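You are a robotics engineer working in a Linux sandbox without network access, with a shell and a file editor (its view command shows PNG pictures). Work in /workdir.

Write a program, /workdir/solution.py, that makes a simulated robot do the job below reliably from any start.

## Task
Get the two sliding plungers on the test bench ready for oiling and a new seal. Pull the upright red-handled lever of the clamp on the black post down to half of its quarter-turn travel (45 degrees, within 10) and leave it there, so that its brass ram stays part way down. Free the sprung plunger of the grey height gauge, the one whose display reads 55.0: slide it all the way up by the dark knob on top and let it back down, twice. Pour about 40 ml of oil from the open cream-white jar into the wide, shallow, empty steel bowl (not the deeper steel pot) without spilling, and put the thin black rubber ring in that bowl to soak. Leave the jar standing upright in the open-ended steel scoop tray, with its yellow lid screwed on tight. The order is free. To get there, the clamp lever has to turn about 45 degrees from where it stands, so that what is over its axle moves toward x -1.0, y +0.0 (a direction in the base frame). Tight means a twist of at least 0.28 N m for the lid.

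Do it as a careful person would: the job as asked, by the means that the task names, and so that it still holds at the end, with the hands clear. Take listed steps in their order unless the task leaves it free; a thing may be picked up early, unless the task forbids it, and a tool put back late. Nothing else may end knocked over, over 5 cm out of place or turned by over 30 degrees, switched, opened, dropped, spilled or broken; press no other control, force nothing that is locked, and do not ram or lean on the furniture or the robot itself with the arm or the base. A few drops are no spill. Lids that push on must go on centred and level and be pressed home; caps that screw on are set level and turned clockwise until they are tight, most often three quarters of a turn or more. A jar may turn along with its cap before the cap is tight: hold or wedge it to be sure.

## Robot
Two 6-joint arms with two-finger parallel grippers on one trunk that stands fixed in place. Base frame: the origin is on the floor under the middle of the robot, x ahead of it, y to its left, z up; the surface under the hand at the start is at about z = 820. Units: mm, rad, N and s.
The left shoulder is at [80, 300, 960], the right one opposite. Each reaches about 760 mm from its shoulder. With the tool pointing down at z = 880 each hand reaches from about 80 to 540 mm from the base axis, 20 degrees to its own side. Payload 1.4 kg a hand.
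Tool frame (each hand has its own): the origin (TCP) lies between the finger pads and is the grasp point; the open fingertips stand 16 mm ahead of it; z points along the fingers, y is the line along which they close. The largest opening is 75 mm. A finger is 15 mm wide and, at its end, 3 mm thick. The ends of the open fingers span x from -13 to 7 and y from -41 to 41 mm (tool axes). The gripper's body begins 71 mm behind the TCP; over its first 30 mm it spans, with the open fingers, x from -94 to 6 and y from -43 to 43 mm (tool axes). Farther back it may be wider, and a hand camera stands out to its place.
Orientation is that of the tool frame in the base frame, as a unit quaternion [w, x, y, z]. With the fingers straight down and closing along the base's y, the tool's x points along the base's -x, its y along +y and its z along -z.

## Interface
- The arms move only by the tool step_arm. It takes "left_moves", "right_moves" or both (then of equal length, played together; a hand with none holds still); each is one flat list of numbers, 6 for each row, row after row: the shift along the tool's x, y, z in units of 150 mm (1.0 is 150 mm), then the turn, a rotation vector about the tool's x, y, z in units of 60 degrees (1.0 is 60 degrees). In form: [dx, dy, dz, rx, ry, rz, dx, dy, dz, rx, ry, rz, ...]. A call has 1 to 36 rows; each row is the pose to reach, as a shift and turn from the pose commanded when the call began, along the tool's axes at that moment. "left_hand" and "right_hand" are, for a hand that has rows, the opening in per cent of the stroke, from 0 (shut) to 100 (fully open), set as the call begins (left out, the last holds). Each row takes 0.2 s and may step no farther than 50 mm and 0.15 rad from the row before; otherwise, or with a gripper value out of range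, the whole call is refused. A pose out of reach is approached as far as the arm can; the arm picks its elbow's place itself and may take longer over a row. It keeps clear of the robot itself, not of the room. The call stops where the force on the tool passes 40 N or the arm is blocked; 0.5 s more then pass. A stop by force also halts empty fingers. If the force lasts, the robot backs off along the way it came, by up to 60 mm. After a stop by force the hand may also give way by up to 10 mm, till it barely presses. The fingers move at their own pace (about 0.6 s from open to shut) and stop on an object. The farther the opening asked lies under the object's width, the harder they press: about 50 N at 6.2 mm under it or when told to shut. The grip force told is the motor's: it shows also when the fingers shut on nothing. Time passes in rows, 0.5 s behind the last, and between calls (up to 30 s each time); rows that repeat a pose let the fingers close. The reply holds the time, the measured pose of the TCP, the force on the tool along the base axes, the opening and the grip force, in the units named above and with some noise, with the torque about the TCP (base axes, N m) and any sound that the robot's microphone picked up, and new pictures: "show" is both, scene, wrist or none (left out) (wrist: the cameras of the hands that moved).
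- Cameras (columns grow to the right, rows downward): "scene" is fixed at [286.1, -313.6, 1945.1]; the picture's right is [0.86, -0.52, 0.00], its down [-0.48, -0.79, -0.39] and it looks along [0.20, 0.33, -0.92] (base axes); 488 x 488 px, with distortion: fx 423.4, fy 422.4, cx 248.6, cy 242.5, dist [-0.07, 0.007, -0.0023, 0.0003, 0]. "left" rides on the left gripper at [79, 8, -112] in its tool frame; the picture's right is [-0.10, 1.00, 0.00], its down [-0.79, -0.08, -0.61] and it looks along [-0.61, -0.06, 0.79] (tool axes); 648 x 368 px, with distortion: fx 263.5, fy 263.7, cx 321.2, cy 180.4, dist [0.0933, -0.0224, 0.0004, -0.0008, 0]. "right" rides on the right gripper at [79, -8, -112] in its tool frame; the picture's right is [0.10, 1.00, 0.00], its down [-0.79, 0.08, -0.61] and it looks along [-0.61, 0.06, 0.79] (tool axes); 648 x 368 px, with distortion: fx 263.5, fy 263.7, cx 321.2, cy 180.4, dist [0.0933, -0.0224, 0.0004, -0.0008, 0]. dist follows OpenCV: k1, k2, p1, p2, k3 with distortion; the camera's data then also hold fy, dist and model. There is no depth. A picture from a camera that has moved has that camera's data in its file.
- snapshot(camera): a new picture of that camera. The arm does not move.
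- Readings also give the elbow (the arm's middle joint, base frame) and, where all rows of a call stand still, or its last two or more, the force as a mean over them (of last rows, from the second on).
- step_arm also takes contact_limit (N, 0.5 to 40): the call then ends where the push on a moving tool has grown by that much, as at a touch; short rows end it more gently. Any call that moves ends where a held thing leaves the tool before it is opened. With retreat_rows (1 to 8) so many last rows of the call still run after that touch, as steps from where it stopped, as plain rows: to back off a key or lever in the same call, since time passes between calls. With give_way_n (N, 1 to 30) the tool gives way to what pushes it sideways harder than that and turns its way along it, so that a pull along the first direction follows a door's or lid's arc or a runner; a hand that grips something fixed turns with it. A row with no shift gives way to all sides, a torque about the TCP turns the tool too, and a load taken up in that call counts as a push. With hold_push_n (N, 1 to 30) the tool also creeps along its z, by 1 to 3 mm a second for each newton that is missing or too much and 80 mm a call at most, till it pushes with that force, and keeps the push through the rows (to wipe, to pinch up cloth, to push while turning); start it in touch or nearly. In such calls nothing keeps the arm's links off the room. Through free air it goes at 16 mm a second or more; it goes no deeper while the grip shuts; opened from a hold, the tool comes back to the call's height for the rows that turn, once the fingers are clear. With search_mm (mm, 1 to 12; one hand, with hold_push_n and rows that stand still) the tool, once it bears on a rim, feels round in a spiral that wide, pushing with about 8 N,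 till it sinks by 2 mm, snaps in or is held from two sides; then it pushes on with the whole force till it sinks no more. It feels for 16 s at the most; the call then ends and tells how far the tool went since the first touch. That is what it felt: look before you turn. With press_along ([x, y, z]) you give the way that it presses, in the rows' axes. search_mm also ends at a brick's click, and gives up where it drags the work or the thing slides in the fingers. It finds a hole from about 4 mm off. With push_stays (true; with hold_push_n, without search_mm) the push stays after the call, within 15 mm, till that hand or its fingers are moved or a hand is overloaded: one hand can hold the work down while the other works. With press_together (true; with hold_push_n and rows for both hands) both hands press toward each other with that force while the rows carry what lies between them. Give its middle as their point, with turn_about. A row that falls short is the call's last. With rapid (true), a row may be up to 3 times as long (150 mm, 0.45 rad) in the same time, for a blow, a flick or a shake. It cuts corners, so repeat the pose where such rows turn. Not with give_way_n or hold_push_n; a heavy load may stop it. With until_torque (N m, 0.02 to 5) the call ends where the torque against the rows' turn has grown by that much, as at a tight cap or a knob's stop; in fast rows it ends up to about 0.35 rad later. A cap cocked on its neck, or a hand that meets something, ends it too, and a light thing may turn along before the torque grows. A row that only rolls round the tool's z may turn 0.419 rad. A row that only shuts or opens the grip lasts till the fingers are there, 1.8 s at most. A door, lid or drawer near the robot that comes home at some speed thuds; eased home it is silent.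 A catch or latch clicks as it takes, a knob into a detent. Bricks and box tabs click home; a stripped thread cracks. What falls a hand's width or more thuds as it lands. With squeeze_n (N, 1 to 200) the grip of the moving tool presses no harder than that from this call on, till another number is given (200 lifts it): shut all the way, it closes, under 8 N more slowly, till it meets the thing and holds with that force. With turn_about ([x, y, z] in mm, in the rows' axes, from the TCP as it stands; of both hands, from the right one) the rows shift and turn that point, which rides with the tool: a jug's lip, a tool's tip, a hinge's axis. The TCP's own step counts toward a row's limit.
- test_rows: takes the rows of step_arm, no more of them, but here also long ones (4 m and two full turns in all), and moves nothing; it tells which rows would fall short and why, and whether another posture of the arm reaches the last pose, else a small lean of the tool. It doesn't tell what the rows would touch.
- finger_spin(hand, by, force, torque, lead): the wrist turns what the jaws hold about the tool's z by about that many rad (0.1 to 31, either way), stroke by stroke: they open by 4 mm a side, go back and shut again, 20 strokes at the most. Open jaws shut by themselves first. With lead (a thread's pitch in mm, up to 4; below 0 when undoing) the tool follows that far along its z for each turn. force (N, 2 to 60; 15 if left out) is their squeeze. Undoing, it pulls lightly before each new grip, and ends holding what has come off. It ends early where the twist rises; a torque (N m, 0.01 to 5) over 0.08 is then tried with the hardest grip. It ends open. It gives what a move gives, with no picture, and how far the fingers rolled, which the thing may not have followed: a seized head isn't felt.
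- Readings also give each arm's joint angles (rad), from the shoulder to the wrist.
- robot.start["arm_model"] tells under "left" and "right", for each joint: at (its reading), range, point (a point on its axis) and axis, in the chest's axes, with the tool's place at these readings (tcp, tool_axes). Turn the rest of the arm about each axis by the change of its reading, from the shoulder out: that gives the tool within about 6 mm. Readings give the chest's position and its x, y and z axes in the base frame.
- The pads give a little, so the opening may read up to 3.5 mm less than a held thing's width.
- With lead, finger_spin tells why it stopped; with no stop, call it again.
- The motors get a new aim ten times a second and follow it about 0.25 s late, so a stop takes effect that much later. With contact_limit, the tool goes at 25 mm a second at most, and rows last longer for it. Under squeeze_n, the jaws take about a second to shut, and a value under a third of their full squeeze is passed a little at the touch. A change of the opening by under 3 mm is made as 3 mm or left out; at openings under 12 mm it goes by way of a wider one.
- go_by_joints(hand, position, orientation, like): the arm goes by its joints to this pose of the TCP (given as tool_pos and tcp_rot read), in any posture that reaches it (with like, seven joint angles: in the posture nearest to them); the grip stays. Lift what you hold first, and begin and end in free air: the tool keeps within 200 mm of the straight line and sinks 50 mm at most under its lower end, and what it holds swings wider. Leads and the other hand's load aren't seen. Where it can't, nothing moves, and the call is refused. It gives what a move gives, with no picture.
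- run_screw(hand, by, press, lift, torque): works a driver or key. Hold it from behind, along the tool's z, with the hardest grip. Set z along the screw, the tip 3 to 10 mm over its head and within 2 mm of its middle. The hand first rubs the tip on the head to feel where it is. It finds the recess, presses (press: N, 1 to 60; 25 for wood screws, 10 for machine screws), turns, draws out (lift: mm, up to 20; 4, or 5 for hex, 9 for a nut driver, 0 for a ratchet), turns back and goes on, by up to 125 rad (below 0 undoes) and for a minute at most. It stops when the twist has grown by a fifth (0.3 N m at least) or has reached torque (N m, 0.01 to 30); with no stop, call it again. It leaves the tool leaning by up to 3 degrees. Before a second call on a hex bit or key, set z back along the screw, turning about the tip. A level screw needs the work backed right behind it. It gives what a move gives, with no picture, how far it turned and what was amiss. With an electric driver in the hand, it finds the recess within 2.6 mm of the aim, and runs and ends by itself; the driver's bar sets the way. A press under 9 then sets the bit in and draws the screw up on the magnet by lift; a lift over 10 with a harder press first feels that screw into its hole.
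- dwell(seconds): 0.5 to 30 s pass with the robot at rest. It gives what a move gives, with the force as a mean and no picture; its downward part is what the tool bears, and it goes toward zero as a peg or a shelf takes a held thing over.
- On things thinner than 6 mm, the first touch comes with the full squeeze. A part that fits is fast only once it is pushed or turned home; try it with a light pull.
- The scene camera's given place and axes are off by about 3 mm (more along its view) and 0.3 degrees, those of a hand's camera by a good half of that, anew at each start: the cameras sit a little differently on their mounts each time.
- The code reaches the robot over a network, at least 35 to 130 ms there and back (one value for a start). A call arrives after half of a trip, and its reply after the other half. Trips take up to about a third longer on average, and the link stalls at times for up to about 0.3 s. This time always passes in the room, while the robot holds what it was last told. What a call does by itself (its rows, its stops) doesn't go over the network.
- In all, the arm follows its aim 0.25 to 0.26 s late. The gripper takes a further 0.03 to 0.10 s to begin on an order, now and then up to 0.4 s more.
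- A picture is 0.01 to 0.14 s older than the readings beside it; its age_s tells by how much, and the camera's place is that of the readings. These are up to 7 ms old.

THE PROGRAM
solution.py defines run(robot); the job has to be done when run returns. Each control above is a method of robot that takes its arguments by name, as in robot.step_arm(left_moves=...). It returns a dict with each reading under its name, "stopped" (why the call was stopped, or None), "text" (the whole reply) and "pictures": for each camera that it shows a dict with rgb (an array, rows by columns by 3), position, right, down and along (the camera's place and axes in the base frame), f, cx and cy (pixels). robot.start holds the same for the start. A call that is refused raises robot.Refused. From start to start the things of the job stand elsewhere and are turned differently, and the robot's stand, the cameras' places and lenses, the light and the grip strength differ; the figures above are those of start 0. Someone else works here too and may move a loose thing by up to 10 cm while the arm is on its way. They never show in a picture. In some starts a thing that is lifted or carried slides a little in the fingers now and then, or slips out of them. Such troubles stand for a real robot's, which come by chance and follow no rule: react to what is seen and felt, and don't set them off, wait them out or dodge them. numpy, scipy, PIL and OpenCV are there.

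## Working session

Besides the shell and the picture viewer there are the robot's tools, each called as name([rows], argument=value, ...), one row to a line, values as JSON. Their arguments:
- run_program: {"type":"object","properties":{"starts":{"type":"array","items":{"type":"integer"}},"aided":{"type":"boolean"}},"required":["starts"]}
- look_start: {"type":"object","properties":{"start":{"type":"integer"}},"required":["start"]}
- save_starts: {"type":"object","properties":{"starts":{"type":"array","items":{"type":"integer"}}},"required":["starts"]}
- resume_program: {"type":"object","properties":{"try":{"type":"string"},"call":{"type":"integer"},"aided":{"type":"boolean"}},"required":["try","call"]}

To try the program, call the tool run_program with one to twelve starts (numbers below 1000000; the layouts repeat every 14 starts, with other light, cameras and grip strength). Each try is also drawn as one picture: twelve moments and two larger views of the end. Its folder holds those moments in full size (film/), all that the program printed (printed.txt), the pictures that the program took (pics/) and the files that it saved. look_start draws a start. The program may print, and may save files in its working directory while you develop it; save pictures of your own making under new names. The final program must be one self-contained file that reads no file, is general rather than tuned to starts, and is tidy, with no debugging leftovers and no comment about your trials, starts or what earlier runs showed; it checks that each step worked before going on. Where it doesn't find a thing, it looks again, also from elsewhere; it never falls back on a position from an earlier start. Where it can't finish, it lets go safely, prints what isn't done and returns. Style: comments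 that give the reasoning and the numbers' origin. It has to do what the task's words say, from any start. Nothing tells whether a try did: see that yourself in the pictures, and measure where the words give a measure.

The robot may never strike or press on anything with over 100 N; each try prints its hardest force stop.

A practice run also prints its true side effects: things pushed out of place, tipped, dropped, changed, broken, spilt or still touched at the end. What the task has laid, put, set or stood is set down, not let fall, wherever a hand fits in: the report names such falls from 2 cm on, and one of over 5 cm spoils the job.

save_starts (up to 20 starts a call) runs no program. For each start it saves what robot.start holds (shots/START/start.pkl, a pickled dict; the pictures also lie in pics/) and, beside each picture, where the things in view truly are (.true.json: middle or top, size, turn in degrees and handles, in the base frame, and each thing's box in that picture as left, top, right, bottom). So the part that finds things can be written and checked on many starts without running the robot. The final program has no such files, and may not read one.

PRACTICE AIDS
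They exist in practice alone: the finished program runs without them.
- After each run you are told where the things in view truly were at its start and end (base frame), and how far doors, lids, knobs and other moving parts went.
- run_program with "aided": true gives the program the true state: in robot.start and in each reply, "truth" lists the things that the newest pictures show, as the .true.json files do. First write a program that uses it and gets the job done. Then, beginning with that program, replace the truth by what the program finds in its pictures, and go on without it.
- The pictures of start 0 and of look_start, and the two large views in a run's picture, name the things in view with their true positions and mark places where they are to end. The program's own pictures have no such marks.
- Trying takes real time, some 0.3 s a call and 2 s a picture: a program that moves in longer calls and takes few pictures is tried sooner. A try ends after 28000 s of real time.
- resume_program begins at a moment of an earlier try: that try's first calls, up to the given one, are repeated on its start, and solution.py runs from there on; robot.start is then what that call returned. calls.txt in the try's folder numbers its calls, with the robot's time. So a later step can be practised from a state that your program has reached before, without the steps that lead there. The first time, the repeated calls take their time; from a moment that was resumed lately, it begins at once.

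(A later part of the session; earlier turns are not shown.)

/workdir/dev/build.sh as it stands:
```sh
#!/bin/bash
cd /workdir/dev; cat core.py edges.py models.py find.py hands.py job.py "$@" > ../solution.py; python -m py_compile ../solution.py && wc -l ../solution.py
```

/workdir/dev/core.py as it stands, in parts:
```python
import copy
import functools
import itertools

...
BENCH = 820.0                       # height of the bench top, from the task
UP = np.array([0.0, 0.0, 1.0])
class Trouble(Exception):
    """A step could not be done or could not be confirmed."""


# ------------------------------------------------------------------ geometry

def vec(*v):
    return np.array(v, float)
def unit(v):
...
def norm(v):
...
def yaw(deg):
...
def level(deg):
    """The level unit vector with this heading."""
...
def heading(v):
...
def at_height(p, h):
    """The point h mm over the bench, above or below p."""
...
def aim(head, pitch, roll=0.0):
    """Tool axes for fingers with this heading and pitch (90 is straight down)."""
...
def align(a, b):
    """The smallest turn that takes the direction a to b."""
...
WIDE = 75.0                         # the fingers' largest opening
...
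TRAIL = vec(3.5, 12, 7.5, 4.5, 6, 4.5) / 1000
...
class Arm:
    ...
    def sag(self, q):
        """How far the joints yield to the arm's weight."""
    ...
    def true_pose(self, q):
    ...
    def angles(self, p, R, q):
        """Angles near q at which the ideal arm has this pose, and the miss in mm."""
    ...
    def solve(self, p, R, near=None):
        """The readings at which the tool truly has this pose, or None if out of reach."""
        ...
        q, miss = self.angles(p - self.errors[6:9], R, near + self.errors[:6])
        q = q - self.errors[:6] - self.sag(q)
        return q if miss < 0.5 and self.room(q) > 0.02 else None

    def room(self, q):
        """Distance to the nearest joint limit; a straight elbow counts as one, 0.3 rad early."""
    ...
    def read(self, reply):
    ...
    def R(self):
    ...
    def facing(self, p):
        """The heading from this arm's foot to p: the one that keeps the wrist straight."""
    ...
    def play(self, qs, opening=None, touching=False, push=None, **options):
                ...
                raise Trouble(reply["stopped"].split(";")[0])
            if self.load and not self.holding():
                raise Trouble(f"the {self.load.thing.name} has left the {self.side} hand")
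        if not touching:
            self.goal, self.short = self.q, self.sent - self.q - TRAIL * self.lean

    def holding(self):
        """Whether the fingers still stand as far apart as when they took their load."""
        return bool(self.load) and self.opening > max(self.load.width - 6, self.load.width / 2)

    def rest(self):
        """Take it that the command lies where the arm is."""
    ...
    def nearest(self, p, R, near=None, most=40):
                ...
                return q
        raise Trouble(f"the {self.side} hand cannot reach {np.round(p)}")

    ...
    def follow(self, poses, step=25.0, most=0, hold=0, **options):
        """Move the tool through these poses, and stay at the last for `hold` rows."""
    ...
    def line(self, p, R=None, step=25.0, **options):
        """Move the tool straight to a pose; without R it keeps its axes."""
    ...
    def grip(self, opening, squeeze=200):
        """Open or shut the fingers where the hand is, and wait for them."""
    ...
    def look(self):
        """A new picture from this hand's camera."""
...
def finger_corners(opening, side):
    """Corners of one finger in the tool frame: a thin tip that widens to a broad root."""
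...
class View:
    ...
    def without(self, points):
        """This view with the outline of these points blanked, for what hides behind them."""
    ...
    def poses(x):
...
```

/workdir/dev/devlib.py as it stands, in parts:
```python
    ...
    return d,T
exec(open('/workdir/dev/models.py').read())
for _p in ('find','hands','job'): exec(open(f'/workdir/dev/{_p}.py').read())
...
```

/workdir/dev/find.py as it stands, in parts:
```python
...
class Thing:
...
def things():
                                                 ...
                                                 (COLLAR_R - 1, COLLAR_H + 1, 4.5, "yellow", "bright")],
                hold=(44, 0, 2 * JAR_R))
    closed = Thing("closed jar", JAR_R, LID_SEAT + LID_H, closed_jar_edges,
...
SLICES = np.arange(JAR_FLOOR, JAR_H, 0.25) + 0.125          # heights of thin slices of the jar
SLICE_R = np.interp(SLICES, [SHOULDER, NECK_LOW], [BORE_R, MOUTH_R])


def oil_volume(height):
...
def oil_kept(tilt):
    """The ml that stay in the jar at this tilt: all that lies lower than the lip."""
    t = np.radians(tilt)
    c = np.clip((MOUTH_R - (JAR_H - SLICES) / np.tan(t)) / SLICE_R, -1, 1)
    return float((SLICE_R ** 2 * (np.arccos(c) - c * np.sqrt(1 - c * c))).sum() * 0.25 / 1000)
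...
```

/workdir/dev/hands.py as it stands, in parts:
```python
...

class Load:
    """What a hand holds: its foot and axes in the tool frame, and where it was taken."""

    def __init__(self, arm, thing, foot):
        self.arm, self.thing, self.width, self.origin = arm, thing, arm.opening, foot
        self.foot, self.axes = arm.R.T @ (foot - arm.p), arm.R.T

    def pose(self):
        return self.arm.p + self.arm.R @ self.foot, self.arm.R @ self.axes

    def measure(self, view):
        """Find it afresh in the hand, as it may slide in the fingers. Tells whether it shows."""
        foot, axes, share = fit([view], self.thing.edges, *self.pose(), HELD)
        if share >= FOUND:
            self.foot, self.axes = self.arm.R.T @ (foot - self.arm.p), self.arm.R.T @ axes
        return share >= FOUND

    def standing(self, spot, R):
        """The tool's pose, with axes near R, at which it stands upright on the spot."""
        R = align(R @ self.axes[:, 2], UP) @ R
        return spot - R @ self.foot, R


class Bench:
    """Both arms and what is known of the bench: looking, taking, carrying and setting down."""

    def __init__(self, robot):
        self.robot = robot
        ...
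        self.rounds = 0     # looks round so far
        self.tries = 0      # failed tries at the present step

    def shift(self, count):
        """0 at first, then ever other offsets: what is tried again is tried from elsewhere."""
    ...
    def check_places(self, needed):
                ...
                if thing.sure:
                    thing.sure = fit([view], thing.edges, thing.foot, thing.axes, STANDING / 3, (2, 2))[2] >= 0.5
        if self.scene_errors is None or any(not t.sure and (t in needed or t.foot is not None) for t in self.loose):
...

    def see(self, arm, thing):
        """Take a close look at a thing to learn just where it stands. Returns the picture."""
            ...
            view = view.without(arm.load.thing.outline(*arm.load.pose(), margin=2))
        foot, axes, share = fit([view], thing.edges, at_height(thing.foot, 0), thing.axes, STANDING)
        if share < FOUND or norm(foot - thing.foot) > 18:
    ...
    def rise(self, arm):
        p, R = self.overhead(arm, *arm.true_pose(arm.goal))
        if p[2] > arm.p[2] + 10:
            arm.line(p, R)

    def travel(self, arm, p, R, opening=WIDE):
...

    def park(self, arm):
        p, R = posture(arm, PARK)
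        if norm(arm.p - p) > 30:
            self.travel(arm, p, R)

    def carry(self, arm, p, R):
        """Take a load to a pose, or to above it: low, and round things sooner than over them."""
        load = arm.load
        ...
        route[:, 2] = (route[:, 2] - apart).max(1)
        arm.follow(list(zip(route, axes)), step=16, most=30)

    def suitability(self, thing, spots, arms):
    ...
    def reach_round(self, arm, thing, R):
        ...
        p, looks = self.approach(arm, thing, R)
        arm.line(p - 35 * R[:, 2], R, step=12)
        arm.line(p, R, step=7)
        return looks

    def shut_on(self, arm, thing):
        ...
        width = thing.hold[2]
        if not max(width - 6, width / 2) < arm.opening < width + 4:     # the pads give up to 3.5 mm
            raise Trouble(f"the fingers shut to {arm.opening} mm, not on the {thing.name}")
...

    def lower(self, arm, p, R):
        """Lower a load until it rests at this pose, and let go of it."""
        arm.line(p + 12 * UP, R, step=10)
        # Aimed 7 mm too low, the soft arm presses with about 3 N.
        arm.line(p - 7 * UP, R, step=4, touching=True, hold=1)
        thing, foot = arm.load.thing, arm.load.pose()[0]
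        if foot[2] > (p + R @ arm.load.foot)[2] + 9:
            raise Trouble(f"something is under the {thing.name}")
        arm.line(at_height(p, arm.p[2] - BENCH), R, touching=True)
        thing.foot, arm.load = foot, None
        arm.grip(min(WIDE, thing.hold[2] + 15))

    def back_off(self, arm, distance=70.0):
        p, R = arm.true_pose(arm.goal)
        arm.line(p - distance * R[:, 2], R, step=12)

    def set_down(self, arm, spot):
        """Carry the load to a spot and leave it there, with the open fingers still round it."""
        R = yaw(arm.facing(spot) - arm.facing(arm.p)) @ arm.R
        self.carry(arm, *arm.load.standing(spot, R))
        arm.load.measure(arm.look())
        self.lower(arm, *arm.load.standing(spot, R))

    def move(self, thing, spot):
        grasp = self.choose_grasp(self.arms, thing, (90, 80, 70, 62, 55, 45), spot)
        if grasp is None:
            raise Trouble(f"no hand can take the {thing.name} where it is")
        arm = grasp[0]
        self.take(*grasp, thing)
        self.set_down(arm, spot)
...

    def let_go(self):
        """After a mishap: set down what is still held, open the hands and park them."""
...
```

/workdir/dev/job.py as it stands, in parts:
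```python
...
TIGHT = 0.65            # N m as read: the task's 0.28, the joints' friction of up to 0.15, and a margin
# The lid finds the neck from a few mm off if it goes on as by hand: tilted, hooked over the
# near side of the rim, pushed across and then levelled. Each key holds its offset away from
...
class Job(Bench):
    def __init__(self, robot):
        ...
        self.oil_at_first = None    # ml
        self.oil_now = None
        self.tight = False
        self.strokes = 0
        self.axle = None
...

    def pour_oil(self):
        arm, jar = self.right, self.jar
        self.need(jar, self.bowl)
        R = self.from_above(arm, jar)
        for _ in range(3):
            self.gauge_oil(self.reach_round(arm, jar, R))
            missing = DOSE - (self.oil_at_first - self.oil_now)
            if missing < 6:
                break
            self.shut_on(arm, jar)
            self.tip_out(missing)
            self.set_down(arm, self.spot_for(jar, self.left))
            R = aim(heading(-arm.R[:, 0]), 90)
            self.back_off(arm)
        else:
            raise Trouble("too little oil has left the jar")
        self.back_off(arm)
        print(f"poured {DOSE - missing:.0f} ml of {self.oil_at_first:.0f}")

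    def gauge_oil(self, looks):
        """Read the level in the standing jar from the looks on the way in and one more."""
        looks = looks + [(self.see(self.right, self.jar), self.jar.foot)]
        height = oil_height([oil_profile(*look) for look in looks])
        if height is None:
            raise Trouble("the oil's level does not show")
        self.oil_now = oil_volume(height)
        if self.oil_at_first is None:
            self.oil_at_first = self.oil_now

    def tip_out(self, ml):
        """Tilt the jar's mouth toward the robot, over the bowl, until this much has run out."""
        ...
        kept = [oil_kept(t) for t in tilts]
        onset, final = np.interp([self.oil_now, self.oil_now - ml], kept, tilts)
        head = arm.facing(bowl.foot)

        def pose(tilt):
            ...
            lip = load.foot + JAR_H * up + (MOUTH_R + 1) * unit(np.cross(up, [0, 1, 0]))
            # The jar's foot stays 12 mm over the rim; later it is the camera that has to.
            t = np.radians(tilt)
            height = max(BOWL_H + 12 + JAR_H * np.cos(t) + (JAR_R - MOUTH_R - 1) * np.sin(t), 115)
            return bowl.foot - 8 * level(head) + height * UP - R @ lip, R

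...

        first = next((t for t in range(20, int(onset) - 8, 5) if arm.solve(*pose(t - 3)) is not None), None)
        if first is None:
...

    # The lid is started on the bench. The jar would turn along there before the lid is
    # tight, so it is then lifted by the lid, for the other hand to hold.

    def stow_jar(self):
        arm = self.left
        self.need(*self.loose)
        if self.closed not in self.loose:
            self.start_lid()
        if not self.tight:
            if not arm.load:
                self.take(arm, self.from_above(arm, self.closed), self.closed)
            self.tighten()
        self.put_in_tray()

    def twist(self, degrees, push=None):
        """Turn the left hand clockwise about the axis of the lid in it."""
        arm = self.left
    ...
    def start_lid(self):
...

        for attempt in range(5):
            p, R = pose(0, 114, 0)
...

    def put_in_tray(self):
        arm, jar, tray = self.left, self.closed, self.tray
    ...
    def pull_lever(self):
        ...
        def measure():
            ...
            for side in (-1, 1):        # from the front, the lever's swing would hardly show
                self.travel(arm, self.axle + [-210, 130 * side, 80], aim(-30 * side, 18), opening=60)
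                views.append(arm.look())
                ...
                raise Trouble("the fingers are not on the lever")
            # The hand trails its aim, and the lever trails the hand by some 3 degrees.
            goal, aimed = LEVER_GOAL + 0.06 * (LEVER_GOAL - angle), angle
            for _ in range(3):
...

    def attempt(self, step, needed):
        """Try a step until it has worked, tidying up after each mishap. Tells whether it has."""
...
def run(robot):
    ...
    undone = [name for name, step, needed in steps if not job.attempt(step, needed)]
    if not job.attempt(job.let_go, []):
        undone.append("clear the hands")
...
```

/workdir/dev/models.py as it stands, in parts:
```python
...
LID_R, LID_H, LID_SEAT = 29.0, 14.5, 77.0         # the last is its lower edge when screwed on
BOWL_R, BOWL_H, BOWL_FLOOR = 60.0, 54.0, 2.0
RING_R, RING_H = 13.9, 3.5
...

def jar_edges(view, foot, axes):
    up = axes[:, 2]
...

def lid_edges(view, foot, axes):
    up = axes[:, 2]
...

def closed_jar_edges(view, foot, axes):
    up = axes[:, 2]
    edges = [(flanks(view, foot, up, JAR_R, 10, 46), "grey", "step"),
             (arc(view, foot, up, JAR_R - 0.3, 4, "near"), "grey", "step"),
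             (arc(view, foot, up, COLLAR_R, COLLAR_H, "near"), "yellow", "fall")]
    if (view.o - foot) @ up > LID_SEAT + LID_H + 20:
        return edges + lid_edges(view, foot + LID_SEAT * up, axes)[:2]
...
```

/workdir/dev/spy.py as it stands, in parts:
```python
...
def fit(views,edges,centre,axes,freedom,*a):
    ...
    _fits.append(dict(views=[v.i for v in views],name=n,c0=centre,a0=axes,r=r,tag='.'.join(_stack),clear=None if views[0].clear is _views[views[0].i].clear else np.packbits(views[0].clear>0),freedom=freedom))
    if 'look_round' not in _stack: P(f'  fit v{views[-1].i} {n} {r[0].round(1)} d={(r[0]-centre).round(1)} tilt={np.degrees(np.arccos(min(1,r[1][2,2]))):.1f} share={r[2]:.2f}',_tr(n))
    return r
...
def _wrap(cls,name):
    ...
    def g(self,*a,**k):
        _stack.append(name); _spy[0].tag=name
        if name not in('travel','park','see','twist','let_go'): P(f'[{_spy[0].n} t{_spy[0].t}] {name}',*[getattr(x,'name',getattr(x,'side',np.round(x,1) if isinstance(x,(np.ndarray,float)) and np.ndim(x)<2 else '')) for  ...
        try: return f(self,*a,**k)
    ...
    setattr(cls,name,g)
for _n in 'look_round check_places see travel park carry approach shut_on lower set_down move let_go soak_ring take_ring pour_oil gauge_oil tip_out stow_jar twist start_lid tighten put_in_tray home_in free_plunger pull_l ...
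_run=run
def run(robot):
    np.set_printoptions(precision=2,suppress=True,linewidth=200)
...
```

```bash
cd /workdir/dev; cat > t50.py <<'EOF'
from devlib import *
ims=[]
for run in RUNS25:
    d=load(run); L,R=d['A']['left'],d['A']['right']
    P=[p for p in d['plays'] if p['tag'].endswith('tighten.twist')]
    if not P: continue
    qr=[p for p in d['plays'] if p['side']=='right' and p['call']<P[0]['call']][-1]['q1']
    pr,Rr=R.true_pose(qr); 
    B=np.vstack([np.linspace(c[:4],c[4:],30).reshape(-1,3) for c in (finger_corners(66,1),finger_corners(66,-1))]+[plan_grid(-94,7,-43,44,z,4).reshape(-1,3) for z in(-71,-85,-100)])@Rr.T+pr
    out=[]
    for p in P[4:]:
        pl,Rl=L.true_pose(p['q1']); A=np.vstack([np.linspace(c[:4],c[4:],30).reshape(-1,3) for c in (finger_corners(57,1),finger_corners(57,-1))]+[plan_grid(-94,7,-43,44,-71,4).reshape(-1,3)])@Rl.T+pl
        D=np.linalg.norm(A[:,None]-B,axis=2); out.append('%.0f:%.0f(%.2f)'%(np.degrees(p['q1'][5]),D.min(),p['T'][2]))
    print(run[-2:],' '.join(out[2:-1]))
    if run[-2:] in('43','42'):
        for v in d['V']:
            if v.tag.endswith('tighten'): ims.append((255*(v.rgb[::-1,::-1]/255.)**.6).astype(np.uint8))
save('a',tile(ims[1:3]+ims[4:],2))
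EOF
python t50.py; ls ../runs/025_start43/film
```

```text
24 -12:18(0.07) -24:14(0.04) -37:9(0.11) -50:9(0.13) -62:10(0.39) -65:12(0.39) -68:13(0.43) -72:14(0.51) -76:15(0.58) -78:16(0.75)
42 -13:16(0.10) -25:12(0.11) -38:8(0.17) -50:7(0.39) -53:7(0.43) -57:8(0.54) -59:8(0.60) -61:8(0.99)
43 -11:17(0.06) -24:14(0.06) -37:10(0.05) -45:9(0.80)
44 -10:16(0.05) -22:13(0.14) -34:8(0.14) -37:7(0.16) -40:7(0.30) -43:7(0.31) -47:7(0.45) -50:7(0.44) -53:7(0.47) -55:7(0.83)
46 -14:23(0.05) -27:17(0.10) -40:13(0.03) -52:12(0.23) -55:12(0.32) -59:13(0.38) -62:14(0.47) -65:14(0.47) -68:15(0.55) -70:16(0.97)
47 -9:20(0.13) -22:15(0.14) -35:11(0.19) -48:10(0.30) -51:10(0.36) -54:11(0.39) -57:12(0.47) -61:13(0.49) -64:14(0.55) -66:14(0.92)
48 -8:15(0.08) -21:12(0.09) -34:7(0.10) -46:6(0.24) -49:7(0.26) -52:7(0.32) -56:8(0.42) -59:8(0.45) -62:9(0.54) -66:11(0.53) -70:14(0.48) -71:14(0.91)
50 -11:18(0.06) -24:14(0.08) -37:9(0.09) -49:10(0.34) -52:10(0.39) -55:10(0.41) -58:11(0.47) -62:12(0.53) -65:13(0.68)
51 -11:17(0.12) -23:13(0.11) -36:8(0.11) -49:8(0.10) -61:10(0.36) -64:11(0.45) -67:12(0.50) -71:14(0.50) -74:15(0.64)
54 -15:16(0.06) -28:11(0.01) -40:6(0.08) -53:5(0.08) -65:7(0.34) -69:9(0.42) -72:10(0.52) -76:11(0.51) -79:13(0.65)
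55 -12:21(0.04) -25:15(0.03) -37:11(0.16) -40:10(0.24) -43:10(0.25) -47:10(0.38) -50:10(0.42) -53:10(0.46) -56:11(0.49) -60:12(0.52) -61:12(0.92)
00_0s.png
01_25s.png
02_44s.png
03_67s.png
04_112s.png
05_134s.png
06_150s.png
07_192s.png
08_235s.png
09_295s.png
10_351s.png
11_431s.png
```

View /workdir/v/a.png

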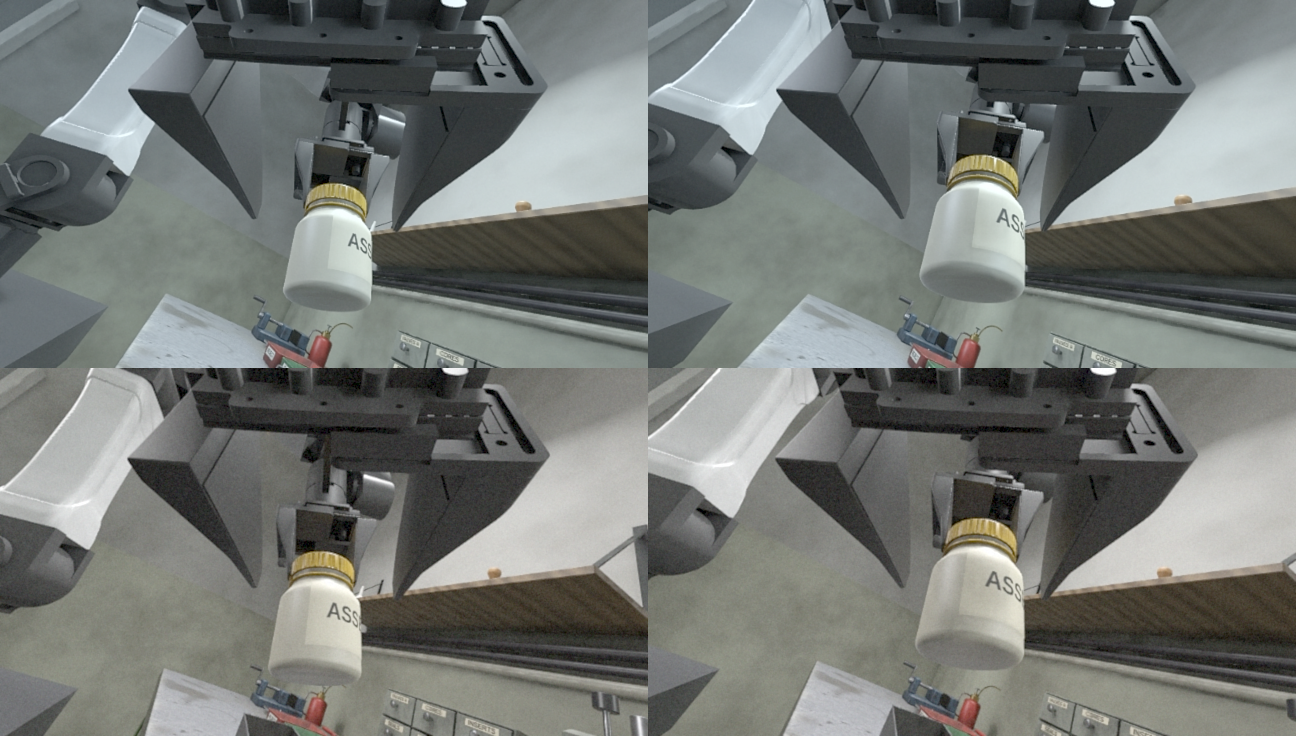

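```bash
cd /workdir/dev; cp -r . /tmp/dev_025; python - <<'EOF'
def sub(f,a,b,n=1):
    s=open(f).read(); assert s.count(a)>=1,(f,a); assert n!=1 or s.count(a)==1,(f,a); open(f,'w').write(s.replace(a,b))
def between(f,a,b,new):
    s=open(f).read(); i=s.index(a); j=s.index(b,i) if b else len(s); open(f,'w').write(s[:i]+new+s[j:])
# ---- core
sub('core.py','import copy\nimport functools\n','import contextlib\nimport copy\n')
sub('core.py','''    """A step could not be done or could not be confirmed."""
''','''    """A step could not be done or could not be confirmed."""


class OutOfReach(Trouble):
    """A move was not begun, as the arm could not have made it."""
''')
sub('core.py','''        q = q - self.errors[:6] - self.sag(q)
        return q if miss < 0.5 and self.room(q) > 0.02 else None
''','''        reading = q - self.errors[:6] - self.sag(q)
        if miss > 0.5 or self.room(reading) < 0.02:
            return None
        # The joints meet their stops by the true pose, whatever they read.
        q, miss = self.angles(p, R, q)
        return reading if miss < 0.5 and self.room(q) > 0 else None
''')
sub('core.py','''            if self.load and not self.holding():
                raise Trouble(f"the {self.load.thing.name} has left the {self.side} hand")
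        if not touching:
            self.goal, self.short = self.q, self.sent - self.q - TRAIL * self.lean

    def holding(self):
        """Whether the fingers still stand as far apart as when they took their load."""
        return bool(self.load) and self.opening > max(self.load.width - 6, self.load.width / 2)
''','''            if self.load and self.opening < max(self.load.width - 5, self.load.width / 2):
                raise Trouble(f"the {self.side} hand has lost its grip on the {self.load.thing.name}")
        if touching:
            return
        if np.abs(self.q - self.goal).max() > 0.08:     # twice what friction and a load explain
            self.rest()
            raise Trouble(f"the {self.side} arm has not got to where it was sent")
        self.goal, self.short = self.q, self.sent - self.q - TRAIL * self.lean
''')
sub('core.py','raise Trouble(f"the {self.side} hand cannot reach','raise OutOfReach(f"the {self.side} hand cannot reach')
# ---- models
between('models.py','def jar_edges','def lid_edges','''def body_edges(view, foot, axes):
    """The jar from its rounded foot up to its collar."""
    up = axes[:, 2]
    return [(flanks(view, foot, up, JAR_R, 10, 46), "grey", "step"),
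            (arc(view, foot, up, JAR_R - 0.3, 4, "near"), "grey", "step"),
            (arc(view, foot, up, COLLAR_R, COLLAR_H, "near"), "yellow", "fall")]


def jar_edges(view, foot, axes):
    up = axes[:, 2]
    sight = view.o - foot - JAR_H * up
    edges = body_edges(view, foot, axes)
    if norm(sight) > 1.1 * view.K[0, 0]:    # from afar the rim and the collar are mere lines
        return edges[:1] + [(arc(view, foot, up, (NECK_R + MOUTH_R) / 2, JAR_H), "grey", "bright"),
                            (arc(view, foot, up, COLLAR_R - 1, COLLAR_H + 0.7, "near"), "yellow", "bright")]
    edges += [(arc(view, foot, up, NECK_R, COLLAR_H + 1.9, "near"), "yellow", "rise"),
              (flanks(view, foot, up, NECK_R, 75, 87, 4), "grey", "step")]
    if unit(sight) @ up > 0.2:
        edges += [(arc(view, foot, up, NECK_R, JAR_H, "far"), "grey", "step"),
                  (arc(view, foot, up, MOUTH_R, JAR_H, "near"), "grey", "rise")]
    return edges


''')
between('models.py','def closed_jar_edges','    if (view.o - foot) @ up > LID_SEAT','''def closed_jar_edges(view, foot, axes):
    up, edges = axes[:, 2], body_edges(view, foot, axes)
''')
sub('models.py','60.0, 54.0, 2.0','60.0, 54.0, 4.0')
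# ---- find
sub('find.py','hold=(44, 0, 2 * JAR_R))','hold=(38, 0, 2 * JAR_R))')
sub('find.py','''    """The ml that stay in the jar at this tilt: all that lies lower than the lip."""
    t = np.radians(tilt)
    c = np.clip((MOUTH_R - (JAR_H - SLICES) / np.tan(t)) / SLICE_R, -1, 1)''','''    """The ml that stay in the jar at this tilt: all up to the level of the lip, and HEAD more."""
    t = np.radians(tilt)
    c = np.clip((MOUTH_R - (JAR_H - SLICES) / np.tan(t) - HEAD / np.sin(t)) / SLICE_R, -1, 1)''')
sub('find.py','''[BORE_R, MOUTH_R])
''','''[BORE_R, MOUTH_R])
HEAD = 3.5      # the thick oil all but stops running when it stands this many mm over the lip
''')
# ---- hands
between('hands.py','class Load:','    def standing','''class Load:
    """What a hand holds: its foot and axes in the tool frame."""

    def __init__(self, arm, thing, foot, axes=np.eye(3)):
        self.arm, self.thing, self.width = arm, thing, arm.opening
        self.hidden = thing.height < 6      # the fingertips hide so flat a thing
        self.put(foot, axes)

    def put(self, foot, axes):
        self.foot, self.axes = self.arm.R.T @ (foot - self.arm.p), self.arm.R.T @ axes

    def pose(self):
        return self.arm.p + self.arm.R @ self.foot, self.arm.R @ self.axes

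    def measure(self, view):
        """Find it afresh in the hand. Returns how far it has slid; infinite if it does not show."""
        if self.hidden:
            return 0.0
        foot, axes = self.pose()
        fits = [fit([view], self.thing.edges, foot - drop * UP, axes, HELD) for drop in (0, 7, 14, 21, 28, 35)]
        found, found_axes, share = max(fits, key=lambda f: f[2] - 0.003 * norm(f[0] - foot))
        if share < 0.5:
            return np.inf
        self.put(found, found_axes)
        return norm(found - foot + self.thing.height / 2 * (found_axes - axes)[:, 2])

''')
sub('hands.py','''        self.tries = 0      # failed tries at the present step
''','''        self.tries = 0      # failed tries at the present step
        self.mishap = False     # true from a mishap until the hands are free again
''')
sub('hands.py','''thing.sure = fit([view], thing.edges, thing.foot, thing.axes, STANDING / 3, (2, 2))[2] >= 0.5''',
'''thing.sure = fit([view], thing.edges, at_height(thing.foot, 0), thing.axes,
                                     STANDING / 3, (2, 2))[2] >= 0.5''')
between('hands.py','    def see(self','        foot, axes, share = fit([view], thing.edges, at_height','''    def watch(self, arm):
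        """Make sure that the load still sits in the hand as it did. Returns the picture."""
        view = arm.look()
        if arm.load.measure(view) > 7 and not self.mishap:
            raise Trouble(f"the {arm.load.thing.name} has slid in the fingers")
        return view

    def see(self, arm, thing):
        """Take a close look at a thing to learn just where it stands. Returns the picture."""
        if arm.load:
            view = self.watch(arm).without(arm.load.thing.outline(*arm.load.pose(), margin=2))
        else:
            view = arm.look()
''')
sub('hands.py','''        if p[2] > arm.p[2] + 10:
            arm.line(p, R)
''','''        if p[2] > arm.p[2] + 10:
            arm.line(p, R)
''')
sub('hands.py','''        """Take a load to a pose, or to above it: low, and round things sooner than over them."""''',
'''        """Take a load to a pose, or to above it: low, round things sooner than over them,
        and in short stretches with a look after each, lest a slid load be dragged along."""''')
sub('hands.py','''        arm.follow(list(zip(route, axes)), step=16, most=30)
''','''        poses = list(zip(route, axes))
        ends = [len(poses)] if load.hidden else list(range(2, len(poses) - 1, 4)) + [len(poses)]
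        for start, end in zip([0] + ends, ends):
            arm.follow(poses[start:end], step=16, most=30)
            if not load.hidden:
                self.watch(arm)
''')
sub('hands.py','''        arm.line(p - 35 * R[:, 2], R, step=12)
        arm.line(p, R, step=7)
        return looks
''','''        arm.line(p - 38 * R[:, 2], R, step=12)
        looks.append((self.see(arm, thing), thing.foot))
        arm.line(self.grasp_point(thing, thing.foot, R), R, step=7)
        return looks
''')
sub('hands.py','if not max(width - 6, width / 2) < arm.opening','if not max(width - 7, width / 2) < arm.opening')
between('hands.py','    def lower(self','    def move(self','''    def lower(self, arm, p, R):
        """Lower a load until it rests at this pose, and let go of it."""
        thing = arm.load.thing
        arm.line(p + 12 * UP, R, step=10)
        # Aimed 7 mm too low, the soft arm presses with about 3 N.
        arm.line(p - 7 * UP, R, step=4, touching=True, hold=1)
        if arm.p[2] > p[2] + 9 and not self.mishap:
            raise Trouble(f"the {thing.name} has come to rest too high")
        arm.line(at_height(p, arm.p[2] - BENCH), R, touching=True)
        thing.foot, arm.load = arm.load.pose()[0], None
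        arm.grip(min(WIDE, thing.hold[2] + 15))

    def back_off(self, arm, distance=70.0):
        """Draw the hand back along its fingers, or as far as the joints allow."""
        p, R = arm.true_pose(arm.goal)
        for part in (1, 0.7, 0.4):
            with contextlib.suppress(OutOfReach):
                return arm.line(p - part * distance * R[:, 2], R, step=12)

    def resting(self, arm, spot):
        """The pose that stands the load on a spot, with the wrist turned as it is now."""
        return arm.load.standing(spot, yaw(arm.facing(spot) - arm.facing(arm.p)) @ arm.R)

    def set_down(self, arm, spot):
        """Carry the load to a spot and leave it there, with the open fingers still round it."""
        self.carry(arm, *self.resting(arm, spot))
        self.lower(arm, *self.resting(arm, spot))

''')
between('hands.py','    def let_go(self',None,'''    def put_away(self, arm):
        """Set the load down on the nearest free spot, however it now sits in the hand."""
        load, posts = arm.load, self.posts(arm.load.thing)
        load.width = arm.opening
        load.measure(arm.look())
        here = load.pose()[0]
        spots = plan_grid(self.front + load.thing.radius + 8, 540, -400, 400, BENCH, 10).reshape(-1, 3)
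        spots = spots[beside(spots, posts).min(1) > load.thing.radius + 15 + 5 * self.tries]
        for spot in spots[np.argsort(np.linalg.norm(spots - here, axis=1))]:
            p, R = self.resting(arm, spot)
            if clearance(hand_shape(arm, WIDE), [(p, R)], posts) > 5 and arm.solve(p + 15 * UP, R) is not None:
                return self.set_down(arm, spot)
        raise Trouble(f"there is no free spot for the {load.thing.name}")

    def clear_hands(self):
        """Park both arms. After a mishap, first set down what they hold and free the fingers."""
        for arm in (self.right, self.left):
            if arm.load and arm.opening > arm.load.thing.hold[2] / 2:
                self.put_away(arm)
            elif arm.load:
                arm.load.thing.sure, arm.load = False, None
            if self.mishap and not self.parked(arm):
                arm.grip(WIDE if arm.opening > 25 else 35)
                self.back_off(arm)
            self.park(arm)
        self.mishap = False
''')
sub('hands.py','''    def park(self, arm):
        p, R = posture(arm, PARK)
        if norm(arm.p - p) > 30:
            self.travel(arm, p, R)
''','''    def parked(self, arm):
        return norm(arm.p - posture(arm, PARK)[0]) < 30

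    def park(self, arm):
        if not self.parked(arm):
            self.travel(arm, *posture(arm, PARK))
''')
# ---- job
sub('job.py','''        self.oil_now = None
''','''        self.oil_now = None
        self.oil_aimed = None       # what the last pour was to leave
''')
between('job.py','    def pour_oil','    def tip_out','''    def pour_oil(self):
        arm, jar = self.right, self.jar
        self.need(jar, self.bowl)
        R = self.from_above(arm, jar)
        for _ in range(4):
            self.gauge_oil(self.reach_round(arm, jar, R))
            missing = DOSE - (self.oil_at_first - self.oil_now)
            if missing < 4.5:       # the level is read to about 2 ml
                break
            self.shut_on(arm, jar)
            self.tip_out(missing)
            self.set_down(arm, self.spot_for(jar, self.left))
            R = aim(heading(-arm.R[:, 0]), 90)
            self.back_off(arm)
        else:
            raise Trouble("too little oil has left the jar")
        self.back_off(arm)
        print(f"poured {DOSE - missing:.0f} ml of {self.oil_at_first:.0f}")

    def gauge_oil(self, looks):
        """Read the level in the standing jar from the looks on the way in."""
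        height = oil_height([oil_profile(*look) for look in looks])
        if height is None:
            raise Trouble("the oil's level does not show")
        self.oil_now = oil_volume(height)
        if self.oil_at_first is None:
            self.oil_at_first = self.oil_now

''')
sub('job.py','''        onset, final = np.interp([self.oil_now, self.oil_now - ml], kept, tilts)
''','''        # A pour that fell short tells that the next would, too: half of that is made up for.
        target = self.oil_now - ml - (0 if self.oil_aimed is None else min(self.oil_now - self.oil_aimed, 8) / 2)
        onset, final = np.interp([self.oil_now, target], kept, tilts)
''')
sub('job.py','''            # The jar's foot stays 12 mm over the rim; later it is the camera that has to.
            t = np.radians(tilt)
            height = max(BOWL_H + 12 + JAR_H * np.cos(t) + (JAR_R - MOUTH_R - 1) * np.sin(t), 115)
''','''            # The jar's foot stays 12 mm over the rim; later the camera, which hangs some
            # 55 mm under the lip, has to clear it.
            t = np.radians(tilt)
            height = max(BOWL_H + 12 + JAR_H * np.cos(t) + (JAR_R - MOUTH_R - 1) * np.sin(t), 120)
''')
between('job.py','        first = next((t for t in range(20','    # The lid is started','''        first = next((t for t in range(20, int(onset) - 10, 5) if arm.solve(*pose(t - 3)) is not None), None)
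        if first is None:
            raise Trouble("the bowl is too far off to pour into")
        self.carry(arm, *pose(first))
        self.see(arm, bowl)
        tip(first, onset - 7, 3)
        self.watch(arm)
        self.oil_aimed = target
        tip(onset - 7, final - 3, 0.6)
        tip(final - 3, final, 0.6, hold=25)
        tip(final, first, 3)

''')
between('job.py','    def stow_jar','    def twist','''    def stow_jar(self):
        arm = self.left
        self.need(self.tray, *(t for t in (self.jar, self.lid, self.closed) if t in self.loose))
        if self.closed not in self.loose:
            self.start_lid()
        if not self.tight:
            if not arm.load:
                self.take(arm, self.from_above(arm, self.closed), self.closed)
            self.tighten()
        if arm.load or norm(self.closed.foot - self.tray.foot) > 25:
            self.put_in_tray()

''')
between('job.py','        for attempt in range(5):','    def put_in_tray','''        def lid_height():
            return arm.load.pose()[0][2] - jar.foot[2]

        keys = np.vstack([np.linspace(a, b, 5)[1:] for a, b in zip(HOOK, HOOK[1:])])
        aside = 7 * level(head + 90)    # lets the camera see past the lid
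        p, R = pose(0, 114, 0)
        self.carry(arm, p + aside, R)
        for _ in range(5):
            self.see(arm, jar)
            if arm.load.axes[2, 2] > -np.cos(np.radians(7)):
                raise Trouble("the lid has turned in the fingers")
            arm.line(*pose(HOOK[0, 0], 108, HOOK[0, 2]), step=6)
            arm.line(*pose(*HOOK[0]), step=4)
            arm.follow([pose(*key) for key in keys[:12]], most=6, touching=True)
            if lid_height() < SEATED + 3.5:
                arm.follow([pose(*key) for key in keys[12:]], most=6, touching=True)
            if lid_height() < SEATED:
                press = -11 * UP        # enough to keep the jar from turning along
                arm.line(*arm.load.standing(at_height(arm.load.pose()[0], LID_SEAT + 1), aim(head, 90, -100)),
                         touching=True, push=press)
                self.twist(120, press)
                self.twist(0)
            arm.line(arm.p + 22 * UP, step=6)
            if self.jar_hangs():
                return
            p, R = pose(0, 114, 0)
            arm.line(p + aside, R)
        raise Trouble("the lid does not go onto the jar's neck")

    def jar_hangs(self):
        """Whether the jar has come up with its lid. If so, they are one thing from now on."""
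        arm, view = self.left, self.left.look()
        foot, axes = arm.load.pose()
        foot = foot - (LID_SEAT + 2) * axes[:, 2]
        hanging = fit([view], body_edges, foot, axes, HELD)
        standing = fit([view], body_edges, at_height(self.jar.foot, 0), np.eye(3), STANDING)
        if hanging[2] < max(standing[2], 0.5) or norm(hanging[0] - foot) > 9:
            return False
        arm.load = Load(arm, self.closed, *hanging[:2])
        self.closed.foot, self.closed.sure = self.jar.foot, True
        self.loose = [self.closed] + [t for t in self.loose if t not in (self.jar, self.lid)]
        return True

    def tighten(self):
        left, right = self.left, self.right
        # High enough for the right hand's camera, which hangs below its level fingers; and
        # leaning so that neither wrist comes to a stop.
        place = at_height((300, 160), 140)
        up = unit(UP - 0.32 * level(left.facing(place)) + 0.18 * level(right.facing(place)))
        self.carry(left, place + 95 * UP, align(UP, up) @ aim(left.facing(place), 90, -STROKE))
        foot, axes = left.load.pose()
        up = axes[:, 2]
        ahead = unit(np.cross(up, np.cross(level(right.facing(foot)), up)))
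        R = np.c_[-up, np.cross(up, ahead), ahead]
        self.travel(right, foot + 24 * up - 130 * ahead, R)
        for back in (100, 60):
            right.line(foot + 24 * up - back * ahead, R, step=12)
            foot, axes, share = fit([right.look()], closed_jar_edges, foot, axes, vec(5, 5, 5, 2, 2, 0.01))
            if share < FOUND:
                raise Trouble("the right hand does not see the jar that it is to hold")
            up = axes[:, 2]
        right.line(foot + 24 * up - 30 * ahead, R, step=8)
        right.line(foot + 24 * up - 2 * ahead, R, step=6)
        for _ in range(6):      # a thread has under two turns
            right.grip(0)
            if abs(right.opening - 2 * JAR_R) > 6:
                raise Trouble("the right hand has not got hold of the jar")
            turned = twist = 0
            while turned < STROKE and twist < TIGHT:
                by = 12 if twist < 0.2 else 4
                self.twist(by)
                turned, twist = turned + by, (left.torque - right.torque) @ up / 2
            self.tight = twist >= TIGHT
            right.grip(WIDE)
            if self.tight:
                break
            self.twist(-turned)     # the jar turns back with its lid, between the open fingers
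        self.back_off(right, 120)
        self.park(right)
        if not self.tight:
            raise Trouble("the lid turns without getting tight")
        self.watch(left)

''')
sub('job.py','''# The lid finds the neck''','''STROKE = 96             # degrees: beyond this the left fingers' roots would swing into the right hand
# The lid finds the neck''')
sub('job.py','aim(-30 * side, 18), opening=60)','aim(-15 * side, 20), opening=60)')
sub('job.py','''lever trails the hand by some 3 degrees.
            goal, aimed = LEVER_GOAL + 0.06 * (LEVER_GOAL - angle), angle''','''lever trails the hand by a degree or so.
            goal, aimed = LEVER_GOAL + 0.02 * (LEVER_GOAL - angle), angle''')
between('job.py','    def attempt(','def run(','''    def attempt(self, step, needed=()):
        """Try a step until it has worked, tidying up after each mishap. Tells whether it has."""
        for self.tries in range(8):
            try:
                self.clear_hands()
                if needed:
                    self.check_places(needed)
                step()
                return True
            except Trouble as why:
                print(f"trouble: {why}")
                self.mishap = True
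        return False


''')
sub('job.py','job.attempt(job.let_go, [])','job.attempt(job.clear_hands)')
# ---- spy
sub('spy.py',"not in('travel','park','see','twist','let_go')","not in('travel','park','see','twist','clear_hands','watch')")
sub('spy.py','move let_go soak_ring','move clear_hands put_away watch jar_hangs soak_ring')
sub('spy.py',"    if 'look_round' not in _stack: P(f'  fit","    if 'look_round' not in _stack and not _quiet: P(f'  fit")
sub('spy.py',"_TN={","_quiet=[]\n_TN={'body':'assembly oil jar',")
open('spy.py','a').write('''_me=Load.measure
def _measure(self,view):
    _quiet.append(1); n=len(_fits); r=_me(self,view); _quiet.pop()
    if not self.hidden:
        c,a=self.pose(); P(f'  held v{view.i} {self.thing.name} {c.round(1)} tilt={np.degrees(np.arccos(min(1,a[2,2]))):.1f} slid={r:.1f}',np.round([f['r'][2] for f in _fits[n:]],2),_tr(self.thing.name.replace(' ','_')))
    return r
Load.measure=_measure
_po=Job.pour_oil
def _pour(self):
    _po(self)
    if self.robot.start.get('truth') and BOWL_PICS:
        _stack.append('bowlpics'); b=self.bowl.foot; arm=self.right
        for sw,pitch,back,h in((0,80,0,150),(0,65,60,140),(25,70,30,135),(-25,70,30,135),(0,55,90,150)):
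            hd=arm.facing(b)+sw; self.travel(arm,b+h*UP-back*level(hd),aim(hd,pitch)); self.see(arm,self.bowl)
        _stack.pop()
Job.pour_oil=_pour
BOWL_PICS=True
''')
EOF
./build.sh spy.py; python - <<'EOF'
import sys; sys.path.insert(0,'/workdir/dev')
import os; os.chdir('/workdir/dev')
from devlib import *
D=np.array(pickle.load(open('/tmp/pour.pkl','rb')))
print([round(r[2]-oil_kept(r[0]),1) for r in D if r[1]-r[2]>20],[round(r[2]-oil_kept(r[0]),1) for r in D if r[1]-r[2]<20])
print([(t,round(oil_kept(t))) for t in range(40,100,5)])
EOF
```

```text
1782 ../solution.py
[np.float64(-0.9), np.float64(-4.7), np.float64(1.8), np.float64(2.0), np.float64(0.4), np.float64(3.0), np.float64(2.0), np.float64(2.2), np.float64(3.2), np.float64(-0.3)] [np.float64(-2.0), np.float64(1.0), np.float64(-1.9), np.float64(0.3), np.float64(1.5), np.float64(1.6), np.float64(0.8), np.float64(-3.1)]
[(40, 197), (45, 188), (50, 177), (55, 162), (60, 143), (65, 121), (70, 99), (75, 78), (80, 58), (85, 40), (90, 24), (95, 11)]
```

```bash
cd /workdir; ls; ls dev; wc -l dev/{core,edges,models,find,hands,job,spy}.py solution.py; cat dev/build.sh; ls runs | tail -20
```

```text
__pycache__
dev
dump.py
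pics
runs
shots
solution.py
start0
v
build.sh
core.py
devlib.py
edges.py
ehelp.py
find.py
hands.py
job.py
models.py
old
show.py
spy.py
t22.py
t23.py
t24.py
t25.py
t30.py
t31.py
t32.py
t40.py
t41.py
t42.py
t43.py
t44.py
t45.py
t46.py
t47.py
t48.py
t49.py
t50.py
   469 dev/core.py
   104 dev/edges.py
    98 dev/models.py
   224 dev/find.py
   371 dev/hands.py
   418 dev/job.py
    98 dev/spy.py
  1782 solution.py
  3564 total
#!/bin/bash
cd /workdir/dev; cat core.py edges.py models.py find.py hands.py job.py "$@" > ../solution.py; python -m py_compile ../solution.py && wc -l ../solution.py
022_start34
022_start36
022_start37
022_start38
022_start40
022_start41
023_start7
024_start7
025_start42
025_start43
025_start44
025_start45
025_start46
025_start47
025_start48
025_start50
025_start51
025_start52
025_start54
025_start55
```

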